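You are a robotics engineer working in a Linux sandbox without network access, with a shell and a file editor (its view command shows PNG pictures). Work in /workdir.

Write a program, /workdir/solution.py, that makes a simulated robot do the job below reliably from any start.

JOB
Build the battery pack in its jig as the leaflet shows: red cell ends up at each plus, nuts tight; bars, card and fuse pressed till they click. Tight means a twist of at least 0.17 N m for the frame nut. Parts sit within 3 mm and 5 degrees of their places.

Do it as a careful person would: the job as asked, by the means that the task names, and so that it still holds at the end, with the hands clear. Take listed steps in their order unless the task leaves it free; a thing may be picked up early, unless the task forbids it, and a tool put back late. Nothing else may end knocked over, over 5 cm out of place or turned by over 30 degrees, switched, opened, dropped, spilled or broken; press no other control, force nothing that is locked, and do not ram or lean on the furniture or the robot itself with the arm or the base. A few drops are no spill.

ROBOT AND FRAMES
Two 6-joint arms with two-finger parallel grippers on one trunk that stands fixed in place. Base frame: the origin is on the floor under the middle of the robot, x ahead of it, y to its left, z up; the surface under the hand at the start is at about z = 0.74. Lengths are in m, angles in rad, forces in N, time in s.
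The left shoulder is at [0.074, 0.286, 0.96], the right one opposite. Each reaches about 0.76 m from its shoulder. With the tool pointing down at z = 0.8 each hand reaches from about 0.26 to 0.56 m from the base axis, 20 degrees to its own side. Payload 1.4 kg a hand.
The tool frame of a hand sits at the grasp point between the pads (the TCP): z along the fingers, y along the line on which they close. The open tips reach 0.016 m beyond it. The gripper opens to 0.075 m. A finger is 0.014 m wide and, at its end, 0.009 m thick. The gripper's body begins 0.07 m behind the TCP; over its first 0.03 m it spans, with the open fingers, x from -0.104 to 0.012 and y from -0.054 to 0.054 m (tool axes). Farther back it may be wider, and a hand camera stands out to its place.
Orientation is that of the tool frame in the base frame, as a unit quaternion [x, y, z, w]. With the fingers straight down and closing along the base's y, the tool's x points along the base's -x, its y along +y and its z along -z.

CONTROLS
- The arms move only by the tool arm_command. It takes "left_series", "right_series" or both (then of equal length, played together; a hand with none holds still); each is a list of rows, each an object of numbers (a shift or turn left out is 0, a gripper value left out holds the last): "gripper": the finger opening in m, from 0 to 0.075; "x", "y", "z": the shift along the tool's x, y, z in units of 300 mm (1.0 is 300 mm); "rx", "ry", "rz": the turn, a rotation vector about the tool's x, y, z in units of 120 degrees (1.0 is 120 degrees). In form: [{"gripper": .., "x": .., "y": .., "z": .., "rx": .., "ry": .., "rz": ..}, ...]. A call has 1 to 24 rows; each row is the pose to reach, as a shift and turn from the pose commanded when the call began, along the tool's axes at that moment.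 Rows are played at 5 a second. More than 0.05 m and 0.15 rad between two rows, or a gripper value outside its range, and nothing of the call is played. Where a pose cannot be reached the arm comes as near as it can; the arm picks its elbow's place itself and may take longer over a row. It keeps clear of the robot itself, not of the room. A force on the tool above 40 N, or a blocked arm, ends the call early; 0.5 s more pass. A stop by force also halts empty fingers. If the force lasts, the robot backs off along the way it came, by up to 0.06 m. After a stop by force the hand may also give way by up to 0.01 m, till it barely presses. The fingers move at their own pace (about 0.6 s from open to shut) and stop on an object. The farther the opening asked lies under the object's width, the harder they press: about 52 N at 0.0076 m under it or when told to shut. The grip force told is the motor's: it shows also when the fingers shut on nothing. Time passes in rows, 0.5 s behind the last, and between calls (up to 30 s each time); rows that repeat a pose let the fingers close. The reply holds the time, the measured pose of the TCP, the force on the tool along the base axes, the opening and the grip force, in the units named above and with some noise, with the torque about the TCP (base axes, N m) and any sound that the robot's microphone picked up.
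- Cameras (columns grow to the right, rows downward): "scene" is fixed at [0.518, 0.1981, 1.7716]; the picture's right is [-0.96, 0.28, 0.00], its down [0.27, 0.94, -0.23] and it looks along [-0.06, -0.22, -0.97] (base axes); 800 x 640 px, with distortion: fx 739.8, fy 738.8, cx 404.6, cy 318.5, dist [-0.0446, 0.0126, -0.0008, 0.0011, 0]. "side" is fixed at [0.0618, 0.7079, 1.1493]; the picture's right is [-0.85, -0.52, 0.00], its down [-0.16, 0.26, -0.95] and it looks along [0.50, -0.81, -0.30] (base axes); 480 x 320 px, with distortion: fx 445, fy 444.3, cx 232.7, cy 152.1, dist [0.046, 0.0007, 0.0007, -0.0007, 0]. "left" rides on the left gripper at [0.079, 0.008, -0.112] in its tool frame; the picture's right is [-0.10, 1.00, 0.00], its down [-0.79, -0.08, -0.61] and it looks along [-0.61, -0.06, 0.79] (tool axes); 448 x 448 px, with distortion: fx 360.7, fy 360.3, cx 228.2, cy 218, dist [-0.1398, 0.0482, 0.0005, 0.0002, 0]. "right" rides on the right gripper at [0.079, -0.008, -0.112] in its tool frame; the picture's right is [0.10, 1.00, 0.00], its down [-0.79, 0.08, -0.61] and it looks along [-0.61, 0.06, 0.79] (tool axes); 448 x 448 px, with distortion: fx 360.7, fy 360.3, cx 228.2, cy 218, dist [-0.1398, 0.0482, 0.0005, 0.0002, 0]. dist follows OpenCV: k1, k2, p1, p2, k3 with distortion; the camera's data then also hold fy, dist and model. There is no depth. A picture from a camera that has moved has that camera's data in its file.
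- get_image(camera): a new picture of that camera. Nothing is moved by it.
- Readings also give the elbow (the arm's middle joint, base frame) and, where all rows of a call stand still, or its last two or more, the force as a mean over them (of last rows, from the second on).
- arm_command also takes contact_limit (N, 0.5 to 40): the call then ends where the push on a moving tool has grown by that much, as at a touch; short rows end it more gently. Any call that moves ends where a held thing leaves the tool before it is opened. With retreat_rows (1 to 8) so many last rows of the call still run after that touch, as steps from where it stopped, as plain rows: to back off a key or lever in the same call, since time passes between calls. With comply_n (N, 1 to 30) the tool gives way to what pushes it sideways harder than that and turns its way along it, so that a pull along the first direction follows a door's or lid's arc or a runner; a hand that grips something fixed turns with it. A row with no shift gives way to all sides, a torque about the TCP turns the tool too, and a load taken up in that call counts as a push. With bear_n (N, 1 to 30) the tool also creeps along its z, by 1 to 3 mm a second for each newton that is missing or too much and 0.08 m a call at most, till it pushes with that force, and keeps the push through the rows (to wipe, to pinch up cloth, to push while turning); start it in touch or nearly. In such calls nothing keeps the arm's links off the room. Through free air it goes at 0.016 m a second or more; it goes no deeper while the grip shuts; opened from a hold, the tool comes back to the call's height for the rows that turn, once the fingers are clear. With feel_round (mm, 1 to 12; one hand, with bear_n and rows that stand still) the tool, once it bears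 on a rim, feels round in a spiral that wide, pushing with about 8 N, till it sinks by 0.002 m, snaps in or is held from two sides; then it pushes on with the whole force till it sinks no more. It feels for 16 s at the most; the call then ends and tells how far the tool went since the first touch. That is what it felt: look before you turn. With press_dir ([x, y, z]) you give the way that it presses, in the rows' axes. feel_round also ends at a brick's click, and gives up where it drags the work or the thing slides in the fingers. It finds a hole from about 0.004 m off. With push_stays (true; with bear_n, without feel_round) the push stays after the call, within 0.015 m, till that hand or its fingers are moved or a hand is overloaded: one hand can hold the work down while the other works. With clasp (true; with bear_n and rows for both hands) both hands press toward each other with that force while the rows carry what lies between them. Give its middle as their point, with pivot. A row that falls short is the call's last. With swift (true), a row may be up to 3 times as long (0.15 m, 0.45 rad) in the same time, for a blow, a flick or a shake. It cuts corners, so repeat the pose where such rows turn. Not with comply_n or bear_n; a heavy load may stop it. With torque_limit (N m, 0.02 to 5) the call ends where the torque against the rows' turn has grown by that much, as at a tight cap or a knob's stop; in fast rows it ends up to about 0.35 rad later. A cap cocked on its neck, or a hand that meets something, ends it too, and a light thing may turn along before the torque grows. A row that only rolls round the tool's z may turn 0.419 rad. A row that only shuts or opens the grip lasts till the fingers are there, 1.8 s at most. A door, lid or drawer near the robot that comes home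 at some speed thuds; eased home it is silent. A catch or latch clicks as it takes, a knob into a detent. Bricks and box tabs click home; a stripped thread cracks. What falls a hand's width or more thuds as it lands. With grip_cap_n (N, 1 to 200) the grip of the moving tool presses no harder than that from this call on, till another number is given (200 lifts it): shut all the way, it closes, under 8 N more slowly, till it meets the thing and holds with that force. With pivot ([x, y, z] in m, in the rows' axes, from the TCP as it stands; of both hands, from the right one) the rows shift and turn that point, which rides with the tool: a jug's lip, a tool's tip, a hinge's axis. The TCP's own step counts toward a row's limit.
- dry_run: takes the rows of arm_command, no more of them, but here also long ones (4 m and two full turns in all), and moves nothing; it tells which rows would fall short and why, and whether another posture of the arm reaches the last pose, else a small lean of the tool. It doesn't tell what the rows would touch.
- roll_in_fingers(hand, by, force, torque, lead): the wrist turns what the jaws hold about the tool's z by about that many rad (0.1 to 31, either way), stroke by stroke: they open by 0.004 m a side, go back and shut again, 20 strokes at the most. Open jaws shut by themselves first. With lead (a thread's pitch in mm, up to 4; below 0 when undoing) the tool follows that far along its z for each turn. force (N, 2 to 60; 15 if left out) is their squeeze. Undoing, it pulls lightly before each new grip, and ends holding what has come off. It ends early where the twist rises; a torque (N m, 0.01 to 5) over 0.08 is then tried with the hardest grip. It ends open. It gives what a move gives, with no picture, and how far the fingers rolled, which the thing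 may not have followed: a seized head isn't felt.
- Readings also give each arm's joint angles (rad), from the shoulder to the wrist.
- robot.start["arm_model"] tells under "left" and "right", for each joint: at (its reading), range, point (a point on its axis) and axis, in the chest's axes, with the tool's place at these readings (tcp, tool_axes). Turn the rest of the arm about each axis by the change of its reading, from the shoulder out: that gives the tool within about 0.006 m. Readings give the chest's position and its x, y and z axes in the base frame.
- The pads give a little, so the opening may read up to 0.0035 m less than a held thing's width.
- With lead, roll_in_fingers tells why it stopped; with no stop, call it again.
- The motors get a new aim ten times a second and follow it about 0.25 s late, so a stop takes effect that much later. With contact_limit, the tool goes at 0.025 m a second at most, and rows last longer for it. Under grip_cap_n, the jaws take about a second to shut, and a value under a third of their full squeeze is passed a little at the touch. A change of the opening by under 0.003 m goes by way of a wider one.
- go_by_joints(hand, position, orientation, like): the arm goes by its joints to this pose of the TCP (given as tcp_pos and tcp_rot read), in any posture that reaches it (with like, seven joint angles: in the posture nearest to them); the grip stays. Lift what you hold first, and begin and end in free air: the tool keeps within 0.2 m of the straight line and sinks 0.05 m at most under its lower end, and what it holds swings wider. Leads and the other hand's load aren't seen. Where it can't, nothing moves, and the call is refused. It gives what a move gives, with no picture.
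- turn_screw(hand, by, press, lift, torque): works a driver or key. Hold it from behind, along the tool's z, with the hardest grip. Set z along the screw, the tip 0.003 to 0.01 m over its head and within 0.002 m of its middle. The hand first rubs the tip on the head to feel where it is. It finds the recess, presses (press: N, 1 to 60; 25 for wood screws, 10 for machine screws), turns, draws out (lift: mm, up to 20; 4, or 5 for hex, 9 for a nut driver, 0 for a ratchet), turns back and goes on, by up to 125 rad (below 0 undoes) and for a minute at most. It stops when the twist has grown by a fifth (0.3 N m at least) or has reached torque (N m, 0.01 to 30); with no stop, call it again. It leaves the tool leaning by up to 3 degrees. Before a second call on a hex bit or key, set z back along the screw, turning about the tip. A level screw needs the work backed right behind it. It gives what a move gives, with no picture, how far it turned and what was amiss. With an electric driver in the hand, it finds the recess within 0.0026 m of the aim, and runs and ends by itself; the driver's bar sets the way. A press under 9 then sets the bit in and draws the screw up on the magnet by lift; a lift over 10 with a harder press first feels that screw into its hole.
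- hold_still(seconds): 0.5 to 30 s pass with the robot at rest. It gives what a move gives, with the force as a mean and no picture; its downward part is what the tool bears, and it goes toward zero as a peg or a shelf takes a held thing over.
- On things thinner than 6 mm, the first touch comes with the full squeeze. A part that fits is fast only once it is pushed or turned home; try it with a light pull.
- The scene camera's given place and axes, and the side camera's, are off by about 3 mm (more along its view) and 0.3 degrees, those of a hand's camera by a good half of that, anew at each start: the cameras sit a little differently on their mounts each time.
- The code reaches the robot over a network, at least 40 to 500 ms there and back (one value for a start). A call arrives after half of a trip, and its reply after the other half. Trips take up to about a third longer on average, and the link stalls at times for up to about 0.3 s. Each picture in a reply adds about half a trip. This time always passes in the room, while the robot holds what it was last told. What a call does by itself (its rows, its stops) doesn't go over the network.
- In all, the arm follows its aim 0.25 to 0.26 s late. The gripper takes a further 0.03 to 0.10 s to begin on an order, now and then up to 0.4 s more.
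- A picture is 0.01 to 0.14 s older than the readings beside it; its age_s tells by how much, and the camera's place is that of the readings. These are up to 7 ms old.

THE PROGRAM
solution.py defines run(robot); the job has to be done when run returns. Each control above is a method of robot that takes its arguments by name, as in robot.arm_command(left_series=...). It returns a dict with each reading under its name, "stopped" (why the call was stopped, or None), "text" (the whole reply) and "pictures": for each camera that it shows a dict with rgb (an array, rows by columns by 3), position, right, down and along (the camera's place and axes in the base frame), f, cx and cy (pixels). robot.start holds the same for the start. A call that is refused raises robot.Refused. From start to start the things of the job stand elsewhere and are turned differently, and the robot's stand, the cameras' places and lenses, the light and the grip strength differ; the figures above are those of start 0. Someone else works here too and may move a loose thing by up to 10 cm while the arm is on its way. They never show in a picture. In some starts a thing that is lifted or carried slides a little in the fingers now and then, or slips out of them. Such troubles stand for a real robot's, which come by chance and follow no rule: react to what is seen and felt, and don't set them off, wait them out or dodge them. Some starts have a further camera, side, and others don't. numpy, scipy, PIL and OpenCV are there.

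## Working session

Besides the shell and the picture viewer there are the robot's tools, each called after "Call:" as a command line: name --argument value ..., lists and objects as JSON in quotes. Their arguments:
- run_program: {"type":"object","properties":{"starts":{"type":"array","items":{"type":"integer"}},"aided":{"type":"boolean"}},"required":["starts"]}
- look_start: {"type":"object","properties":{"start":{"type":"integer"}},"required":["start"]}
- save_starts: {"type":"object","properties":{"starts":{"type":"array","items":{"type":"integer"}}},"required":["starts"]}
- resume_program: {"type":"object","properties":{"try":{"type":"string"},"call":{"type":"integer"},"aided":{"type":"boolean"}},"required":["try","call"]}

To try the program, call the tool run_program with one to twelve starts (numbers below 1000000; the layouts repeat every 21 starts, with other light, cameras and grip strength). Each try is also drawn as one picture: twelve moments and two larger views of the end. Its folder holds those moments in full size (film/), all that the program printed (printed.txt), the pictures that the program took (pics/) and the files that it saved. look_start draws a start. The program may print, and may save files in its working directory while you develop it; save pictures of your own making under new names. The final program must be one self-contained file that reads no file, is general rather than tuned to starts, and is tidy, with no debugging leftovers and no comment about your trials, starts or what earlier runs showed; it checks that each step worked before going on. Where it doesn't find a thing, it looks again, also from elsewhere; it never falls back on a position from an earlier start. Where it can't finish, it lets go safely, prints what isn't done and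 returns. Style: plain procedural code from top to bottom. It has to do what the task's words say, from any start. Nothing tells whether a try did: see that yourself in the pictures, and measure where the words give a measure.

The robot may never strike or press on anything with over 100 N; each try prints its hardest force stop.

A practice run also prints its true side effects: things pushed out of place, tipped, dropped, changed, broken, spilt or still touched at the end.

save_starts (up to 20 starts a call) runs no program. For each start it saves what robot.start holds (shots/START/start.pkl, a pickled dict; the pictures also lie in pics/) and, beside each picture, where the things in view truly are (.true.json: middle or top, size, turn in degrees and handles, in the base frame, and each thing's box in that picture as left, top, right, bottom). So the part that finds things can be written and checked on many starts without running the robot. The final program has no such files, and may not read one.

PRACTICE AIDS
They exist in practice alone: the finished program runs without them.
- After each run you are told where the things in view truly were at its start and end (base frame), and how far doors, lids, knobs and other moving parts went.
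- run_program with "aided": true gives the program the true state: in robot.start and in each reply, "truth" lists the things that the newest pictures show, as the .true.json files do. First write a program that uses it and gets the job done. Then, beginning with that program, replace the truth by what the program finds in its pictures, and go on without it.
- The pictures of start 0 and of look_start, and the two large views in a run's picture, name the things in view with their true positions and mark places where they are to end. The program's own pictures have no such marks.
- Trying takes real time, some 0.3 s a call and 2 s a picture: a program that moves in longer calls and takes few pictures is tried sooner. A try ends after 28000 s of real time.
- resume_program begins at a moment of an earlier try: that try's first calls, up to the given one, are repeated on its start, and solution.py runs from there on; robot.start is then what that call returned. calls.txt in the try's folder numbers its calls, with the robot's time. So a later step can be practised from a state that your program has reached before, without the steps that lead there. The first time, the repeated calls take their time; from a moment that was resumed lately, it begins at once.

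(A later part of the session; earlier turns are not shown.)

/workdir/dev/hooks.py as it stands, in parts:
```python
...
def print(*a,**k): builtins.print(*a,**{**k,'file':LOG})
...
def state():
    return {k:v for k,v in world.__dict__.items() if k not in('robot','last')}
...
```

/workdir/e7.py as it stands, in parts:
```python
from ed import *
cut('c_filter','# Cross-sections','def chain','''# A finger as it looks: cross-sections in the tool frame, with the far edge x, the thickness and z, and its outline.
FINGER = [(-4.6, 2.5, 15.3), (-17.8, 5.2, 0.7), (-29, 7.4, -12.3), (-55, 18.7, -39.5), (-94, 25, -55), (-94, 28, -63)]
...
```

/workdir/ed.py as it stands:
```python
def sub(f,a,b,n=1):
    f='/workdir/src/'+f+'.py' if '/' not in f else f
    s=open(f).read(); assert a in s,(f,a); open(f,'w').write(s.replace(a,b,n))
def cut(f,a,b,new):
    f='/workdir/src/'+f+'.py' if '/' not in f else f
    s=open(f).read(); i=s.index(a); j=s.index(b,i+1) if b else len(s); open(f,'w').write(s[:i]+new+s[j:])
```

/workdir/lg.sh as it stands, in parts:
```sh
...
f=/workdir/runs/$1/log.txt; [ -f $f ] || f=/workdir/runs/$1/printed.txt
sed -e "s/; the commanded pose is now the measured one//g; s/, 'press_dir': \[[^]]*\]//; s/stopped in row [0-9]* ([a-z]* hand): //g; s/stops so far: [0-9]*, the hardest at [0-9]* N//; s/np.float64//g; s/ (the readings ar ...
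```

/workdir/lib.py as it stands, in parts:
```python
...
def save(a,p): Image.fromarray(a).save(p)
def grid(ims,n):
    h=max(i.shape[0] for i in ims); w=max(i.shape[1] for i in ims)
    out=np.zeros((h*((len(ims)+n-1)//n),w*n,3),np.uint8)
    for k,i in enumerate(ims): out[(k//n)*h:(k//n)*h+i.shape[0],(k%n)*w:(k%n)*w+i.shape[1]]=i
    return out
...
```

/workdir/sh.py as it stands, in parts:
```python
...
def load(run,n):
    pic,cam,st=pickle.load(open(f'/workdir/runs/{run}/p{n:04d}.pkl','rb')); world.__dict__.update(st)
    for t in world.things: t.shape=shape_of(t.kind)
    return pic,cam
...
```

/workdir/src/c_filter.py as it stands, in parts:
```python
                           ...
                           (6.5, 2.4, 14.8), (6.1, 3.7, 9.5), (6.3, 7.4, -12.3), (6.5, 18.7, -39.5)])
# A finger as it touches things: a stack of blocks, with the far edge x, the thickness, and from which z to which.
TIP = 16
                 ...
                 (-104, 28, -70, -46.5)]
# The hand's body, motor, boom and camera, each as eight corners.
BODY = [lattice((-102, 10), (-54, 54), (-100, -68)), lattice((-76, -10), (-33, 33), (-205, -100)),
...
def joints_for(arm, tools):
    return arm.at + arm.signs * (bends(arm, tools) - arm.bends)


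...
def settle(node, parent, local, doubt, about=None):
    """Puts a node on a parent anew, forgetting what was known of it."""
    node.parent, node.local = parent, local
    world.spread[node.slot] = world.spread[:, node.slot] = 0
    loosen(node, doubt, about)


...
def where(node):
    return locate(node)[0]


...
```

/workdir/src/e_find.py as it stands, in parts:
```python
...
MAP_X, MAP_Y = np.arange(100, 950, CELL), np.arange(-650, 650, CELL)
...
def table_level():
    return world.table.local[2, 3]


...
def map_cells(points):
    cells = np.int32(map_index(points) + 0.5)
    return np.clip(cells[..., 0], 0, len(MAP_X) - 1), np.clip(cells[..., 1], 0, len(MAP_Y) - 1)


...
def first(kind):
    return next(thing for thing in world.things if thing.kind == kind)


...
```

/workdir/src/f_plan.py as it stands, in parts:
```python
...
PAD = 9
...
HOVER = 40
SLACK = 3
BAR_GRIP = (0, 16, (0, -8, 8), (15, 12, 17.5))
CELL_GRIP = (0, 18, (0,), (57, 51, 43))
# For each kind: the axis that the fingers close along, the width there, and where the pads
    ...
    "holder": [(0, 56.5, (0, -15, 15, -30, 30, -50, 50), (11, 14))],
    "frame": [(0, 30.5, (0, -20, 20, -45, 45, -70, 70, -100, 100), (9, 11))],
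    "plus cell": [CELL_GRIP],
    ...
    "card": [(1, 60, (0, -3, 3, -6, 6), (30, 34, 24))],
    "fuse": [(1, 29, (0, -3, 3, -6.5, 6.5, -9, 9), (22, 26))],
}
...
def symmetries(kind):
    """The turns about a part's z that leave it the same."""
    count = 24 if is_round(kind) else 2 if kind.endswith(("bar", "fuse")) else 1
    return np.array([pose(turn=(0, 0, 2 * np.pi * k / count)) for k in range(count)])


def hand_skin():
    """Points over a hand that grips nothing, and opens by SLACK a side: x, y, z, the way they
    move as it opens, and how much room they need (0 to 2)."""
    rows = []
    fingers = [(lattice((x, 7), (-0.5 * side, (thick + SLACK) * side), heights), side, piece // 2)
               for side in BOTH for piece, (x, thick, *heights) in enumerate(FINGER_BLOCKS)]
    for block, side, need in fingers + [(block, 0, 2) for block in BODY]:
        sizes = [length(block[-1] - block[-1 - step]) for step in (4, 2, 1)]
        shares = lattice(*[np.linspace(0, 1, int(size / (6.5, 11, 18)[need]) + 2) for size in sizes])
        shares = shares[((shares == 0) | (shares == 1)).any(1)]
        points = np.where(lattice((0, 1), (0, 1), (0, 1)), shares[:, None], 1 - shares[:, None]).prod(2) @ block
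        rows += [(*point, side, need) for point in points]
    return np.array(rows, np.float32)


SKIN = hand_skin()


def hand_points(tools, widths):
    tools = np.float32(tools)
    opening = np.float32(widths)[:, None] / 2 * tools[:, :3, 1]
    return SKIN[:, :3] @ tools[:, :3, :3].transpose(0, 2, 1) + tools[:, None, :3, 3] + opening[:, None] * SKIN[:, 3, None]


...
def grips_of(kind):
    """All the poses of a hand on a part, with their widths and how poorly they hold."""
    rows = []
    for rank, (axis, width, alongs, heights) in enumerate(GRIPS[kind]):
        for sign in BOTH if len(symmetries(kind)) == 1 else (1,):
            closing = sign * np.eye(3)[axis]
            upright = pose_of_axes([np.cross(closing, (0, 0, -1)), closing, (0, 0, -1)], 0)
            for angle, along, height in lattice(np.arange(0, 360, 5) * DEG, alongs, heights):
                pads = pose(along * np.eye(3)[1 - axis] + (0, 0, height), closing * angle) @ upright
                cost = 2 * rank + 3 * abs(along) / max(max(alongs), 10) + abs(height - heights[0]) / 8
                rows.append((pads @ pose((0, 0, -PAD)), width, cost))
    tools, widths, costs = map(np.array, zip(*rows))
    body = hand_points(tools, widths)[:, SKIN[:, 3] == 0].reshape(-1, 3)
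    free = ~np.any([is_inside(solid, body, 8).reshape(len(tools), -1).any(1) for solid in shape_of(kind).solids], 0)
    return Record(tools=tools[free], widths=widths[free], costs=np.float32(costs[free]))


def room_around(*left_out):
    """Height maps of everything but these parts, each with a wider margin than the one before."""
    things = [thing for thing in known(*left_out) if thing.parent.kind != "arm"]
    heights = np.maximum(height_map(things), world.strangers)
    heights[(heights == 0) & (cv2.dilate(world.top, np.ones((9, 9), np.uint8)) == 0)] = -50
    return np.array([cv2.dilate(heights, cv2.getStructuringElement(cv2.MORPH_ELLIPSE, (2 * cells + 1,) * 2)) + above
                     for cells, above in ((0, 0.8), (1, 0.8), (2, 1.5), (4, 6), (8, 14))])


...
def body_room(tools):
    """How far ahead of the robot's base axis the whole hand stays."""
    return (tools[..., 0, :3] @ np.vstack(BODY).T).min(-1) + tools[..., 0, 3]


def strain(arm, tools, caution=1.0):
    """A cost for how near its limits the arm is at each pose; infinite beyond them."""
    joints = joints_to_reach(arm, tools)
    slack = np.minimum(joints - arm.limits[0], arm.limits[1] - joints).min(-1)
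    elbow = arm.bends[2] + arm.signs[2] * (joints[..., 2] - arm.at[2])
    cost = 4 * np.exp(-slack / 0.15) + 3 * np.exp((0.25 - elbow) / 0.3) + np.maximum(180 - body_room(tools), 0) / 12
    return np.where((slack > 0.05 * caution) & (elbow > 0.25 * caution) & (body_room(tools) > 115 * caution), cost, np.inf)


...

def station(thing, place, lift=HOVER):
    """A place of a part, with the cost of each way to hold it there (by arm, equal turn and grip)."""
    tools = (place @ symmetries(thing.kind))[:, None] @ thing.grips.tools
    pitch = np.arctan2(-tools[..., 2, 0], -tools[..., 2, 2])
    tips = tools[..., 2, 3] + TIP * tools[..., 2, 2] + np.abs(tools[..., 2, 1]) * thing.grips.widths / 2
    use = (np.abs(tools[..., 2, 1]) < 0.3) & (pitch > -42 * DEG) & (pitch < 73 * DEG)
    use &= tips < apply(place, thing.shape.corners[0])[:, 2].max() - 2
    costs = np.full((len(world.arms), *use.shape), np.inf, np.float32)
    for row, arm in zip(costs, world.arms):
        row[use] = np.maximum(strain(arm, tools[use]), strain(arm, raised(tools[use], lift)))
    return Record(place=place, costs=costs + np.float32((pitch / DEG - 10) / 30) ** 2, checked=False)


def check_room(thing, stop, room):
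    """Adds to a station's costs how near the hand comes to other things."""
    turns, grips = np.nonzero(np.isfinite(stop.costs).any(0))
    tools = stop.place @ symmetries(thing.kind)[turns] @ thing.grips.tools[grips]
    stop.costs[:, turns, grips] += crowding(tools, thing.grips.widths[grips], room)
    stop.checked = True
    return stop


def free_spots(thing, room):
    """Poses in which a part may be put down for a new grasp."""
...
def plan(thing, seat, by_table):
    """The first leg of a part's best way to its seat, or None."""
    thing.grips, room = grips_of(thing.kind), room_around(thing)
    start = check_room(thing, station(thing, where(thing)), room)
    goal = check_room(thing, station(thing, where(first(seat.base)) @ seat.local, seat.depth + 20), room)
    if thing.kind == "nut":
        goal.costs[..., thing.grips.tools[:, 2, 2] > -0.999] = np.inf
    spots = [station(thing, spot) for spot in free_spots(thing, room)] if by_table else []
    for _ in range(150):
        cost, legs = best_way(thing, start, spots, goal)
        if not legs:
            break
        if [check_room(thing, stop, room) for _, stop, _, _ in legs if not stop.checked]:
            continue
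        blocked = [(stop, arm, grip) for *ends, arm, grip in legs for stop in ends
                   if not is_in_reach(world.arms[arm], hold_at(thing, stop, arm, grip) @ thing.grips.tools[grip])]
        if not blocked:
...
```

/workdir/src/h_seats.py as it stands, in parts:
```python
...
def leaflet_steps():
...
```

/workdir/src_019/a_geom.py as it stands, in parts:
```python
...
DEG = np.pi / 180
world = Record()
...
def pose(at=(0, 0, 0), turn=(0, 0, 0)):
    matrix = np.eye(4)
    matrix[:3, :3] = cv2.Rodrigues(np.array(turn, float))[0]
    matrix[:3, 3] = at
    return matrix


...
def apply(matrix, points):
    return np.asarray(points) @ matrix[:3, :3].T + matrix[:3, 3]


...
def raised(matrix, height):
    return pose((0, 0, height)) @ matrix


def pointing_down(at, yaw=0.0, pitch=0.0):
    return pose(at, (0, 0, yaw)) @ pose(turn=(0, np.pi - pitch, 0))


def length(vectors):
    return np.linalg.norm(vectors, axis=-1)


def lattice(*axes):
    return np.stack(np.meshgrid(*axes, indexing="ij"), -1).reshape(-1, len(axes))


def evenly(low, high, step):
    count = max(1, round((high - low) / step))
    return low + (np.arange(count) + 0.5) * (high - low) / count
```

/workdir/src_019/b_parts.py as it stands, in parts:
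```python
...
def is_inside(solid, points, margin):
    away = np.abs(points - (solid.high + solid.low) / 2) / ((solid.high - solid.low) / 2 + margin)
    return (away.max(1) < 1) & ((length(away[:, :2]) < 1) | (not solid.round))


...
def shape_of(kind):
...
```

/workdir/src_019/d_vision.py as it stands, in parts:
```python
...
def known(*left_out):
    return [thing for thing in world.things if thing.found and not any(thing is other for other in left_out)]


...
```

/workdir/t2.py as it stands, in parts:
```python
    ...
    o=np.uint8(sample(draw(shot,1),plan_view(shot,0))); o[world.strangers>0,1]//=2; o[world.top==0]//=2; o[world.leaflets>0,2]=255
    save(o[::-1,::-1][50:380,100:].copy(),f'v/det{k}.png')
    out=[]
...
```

```bash
cd /workdir; cat > d4.py <<'E'
from lib import *
import re
from scipy.optimize import minimize
out=[]
for k in range(3):
    o,arms=pickle.load(open(f'runs/010_start{k}/dry.pkl','rb')); out+=[(k,*x) for x in o]
print(arms[0].wrist,arms[0].links)
G=np.array([x[2] for x in out]); bad=np.array([' 4 (' in x[4] for x in out]); 
keep=body_room(G)<200; G=G[keep]; bad=bad[keep]; print(len(G),bad.sum())
def dist(p,G):
    X0,Z0,Z1,Y=p[:4]; S=p[4:].reshape(-1,4)
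    P=G[:,None,:3,:3]@S[None,:,:3,None]; P=P[...,0]+G[:,None,:3,3]
    d=np.stack([P[...,0]-X0,np.maximum(Z0-P[...,2],P[...,2]-Z1),np.abs(P[...,1])-Y],-1)
    return length(np.maximum(d,0))+np.minimum(d.max(-1),0)-S[:,3]
p0=np.array([150,830,880,380, 79,0,-112,30, 40,0,-125,25, -43,0,-100,55, -43,0,-150,40, -43,0,-200,40,-43,0,-250,40.])
def loss(p):
    d=dist(p,G).min(1); return np.log1p(np.exp(np.clip(np.where(bad,d,-d)/1.5,-30,30))).sum()+1e-3*((p-p0)**2).sum()
best=None; rng=np.random.default_rng(0)
for i in range(8):
    r=minimize(loss,p0+rng.normal(size=len(p0))*12,method='L-BFGS-B')
    d=dist(r.x,G); print(round(r.fun,1),((d.min(1)<0)!=bad).sum(),r.x[:4].round(),np.bincount(d[bad].argmin(1),minlength=6))
    if best is None or r.fun<best.fun: best=r
print(best.x[:4],best.x[4:].reshape(-1,4)); d=dist(best.x,G).min(1); print(np.sort(d[bad])[-10:],np.sort(d[~bad])[:10])
np.save('v/guard.npy',best.x)
H=pose((318.8,-122.1,749.2))
for dx in (0,20,40):
    print(dx,[(pitch,dist(best.x,(H@pointing_down((-25+dx,50,6.7+22+4),0,pitch*DEG)@pose((0,0,-PAD)))[None]).min().round()) for pitch in range(0,95,5)])
E
OMP_NUM_THREADS=1 python d4.py | sed 's/np.float64//g'
```

```text
[ -43.97    0.02 -166.31] ((19.994499243541963), (264.04306466938317), (252.1924265318053), (74.00617418190363))
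534 104
166.9 30 [157. 814. 865. 423.] [ 6 59 37  2  0  0]
163.4 27 [146. 823. 839. 403.] [45 27 31  1  0  0]
184.8 33 [155. 787. 840. 409.] [ 0 72 31  0  1  0]
166.2 27 [152. 817. 863. 424.] [17 48 37  2  0  0]
162.1 26 [160. 799. 868. 413.] [52 16 34  2  0  0]
164.3 29 [157. 805. 867. 409.] [46 22 35  1  0  0]
160.1 29 [152. 837. 857. 410.] [27 39 36  2  0  0]
162.0 27 [162. 796. 869. 412.] [52 18 33  1  0  0]
[151.94 836.71 857.25 409.74] [[  90.41   -3.5  -121.47   16.43]
 [  58.08    7.37 -133.19   32.58]
 [ -42.77    0.54  -71.79   79.26]
 [ -37.01    3.47 -149.36   45.63]
 [ -46.07    0.05 -201.21   36.91]
 [ -43.2    -0.12 -249.98   39.79]]
[ 4.23  4.58  4.6   5.09  6.48  9.98 10.12 39.2  39.43 59.17] [-8.86 -6.45 -4.33 -4.22 -2.81 -2.44 -1.69 -1.53 -0.94 -0.77]
0 [(0, (59.0)), (5, (45.0)), (10, (32.0)), (15, (18.0)), (20, (4.0)), (25, (-10.0)), (30, (-18.0)), (35, (-18.0)), (40, (-27.0)), (45, (-32.0)), (50, (-25.0)), (55, (-12.0)), (60, (-3.0)), (65, (-17.0)), (70, (-31.0)), (75, (-44.0)), (80, (-53.0)), (85, (-50.0)), (90, (-28.0))]
20 [(0, (74.0)), (5, (60.0)), (10, (46.0)), (15, (33.0)), (20, (20.0)), (25, (9.0)), (30, (2.0)), (35, (-3.0)), (40, (-7.0)), (45, (-12.0)), (50, (-15.0)), (55, (-9.0)), (60, (3.0)), (65, (-3.0)), (70, (-17.0)), (75, (-27.0)), (80, (-33.0)), (85, (-50.0)), (90, (-28.0))]
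40 [(0, (90.0)), (5, (77.0)), (10, (63.0)), (15, (50.0)), (20, (38.0)), (25, (29.0)), (30, (22.0)), (35, (17.0)), (40, (13.0)), (45, (8.0)), (50, (4.0)), (55, (6.0)), (60, (13.0)), (65, (14.0)), (70, (2.0)), (75, (-13.0)), (80, (-30.0)), (85, (-50.0)), (90, (-28.0))]
```

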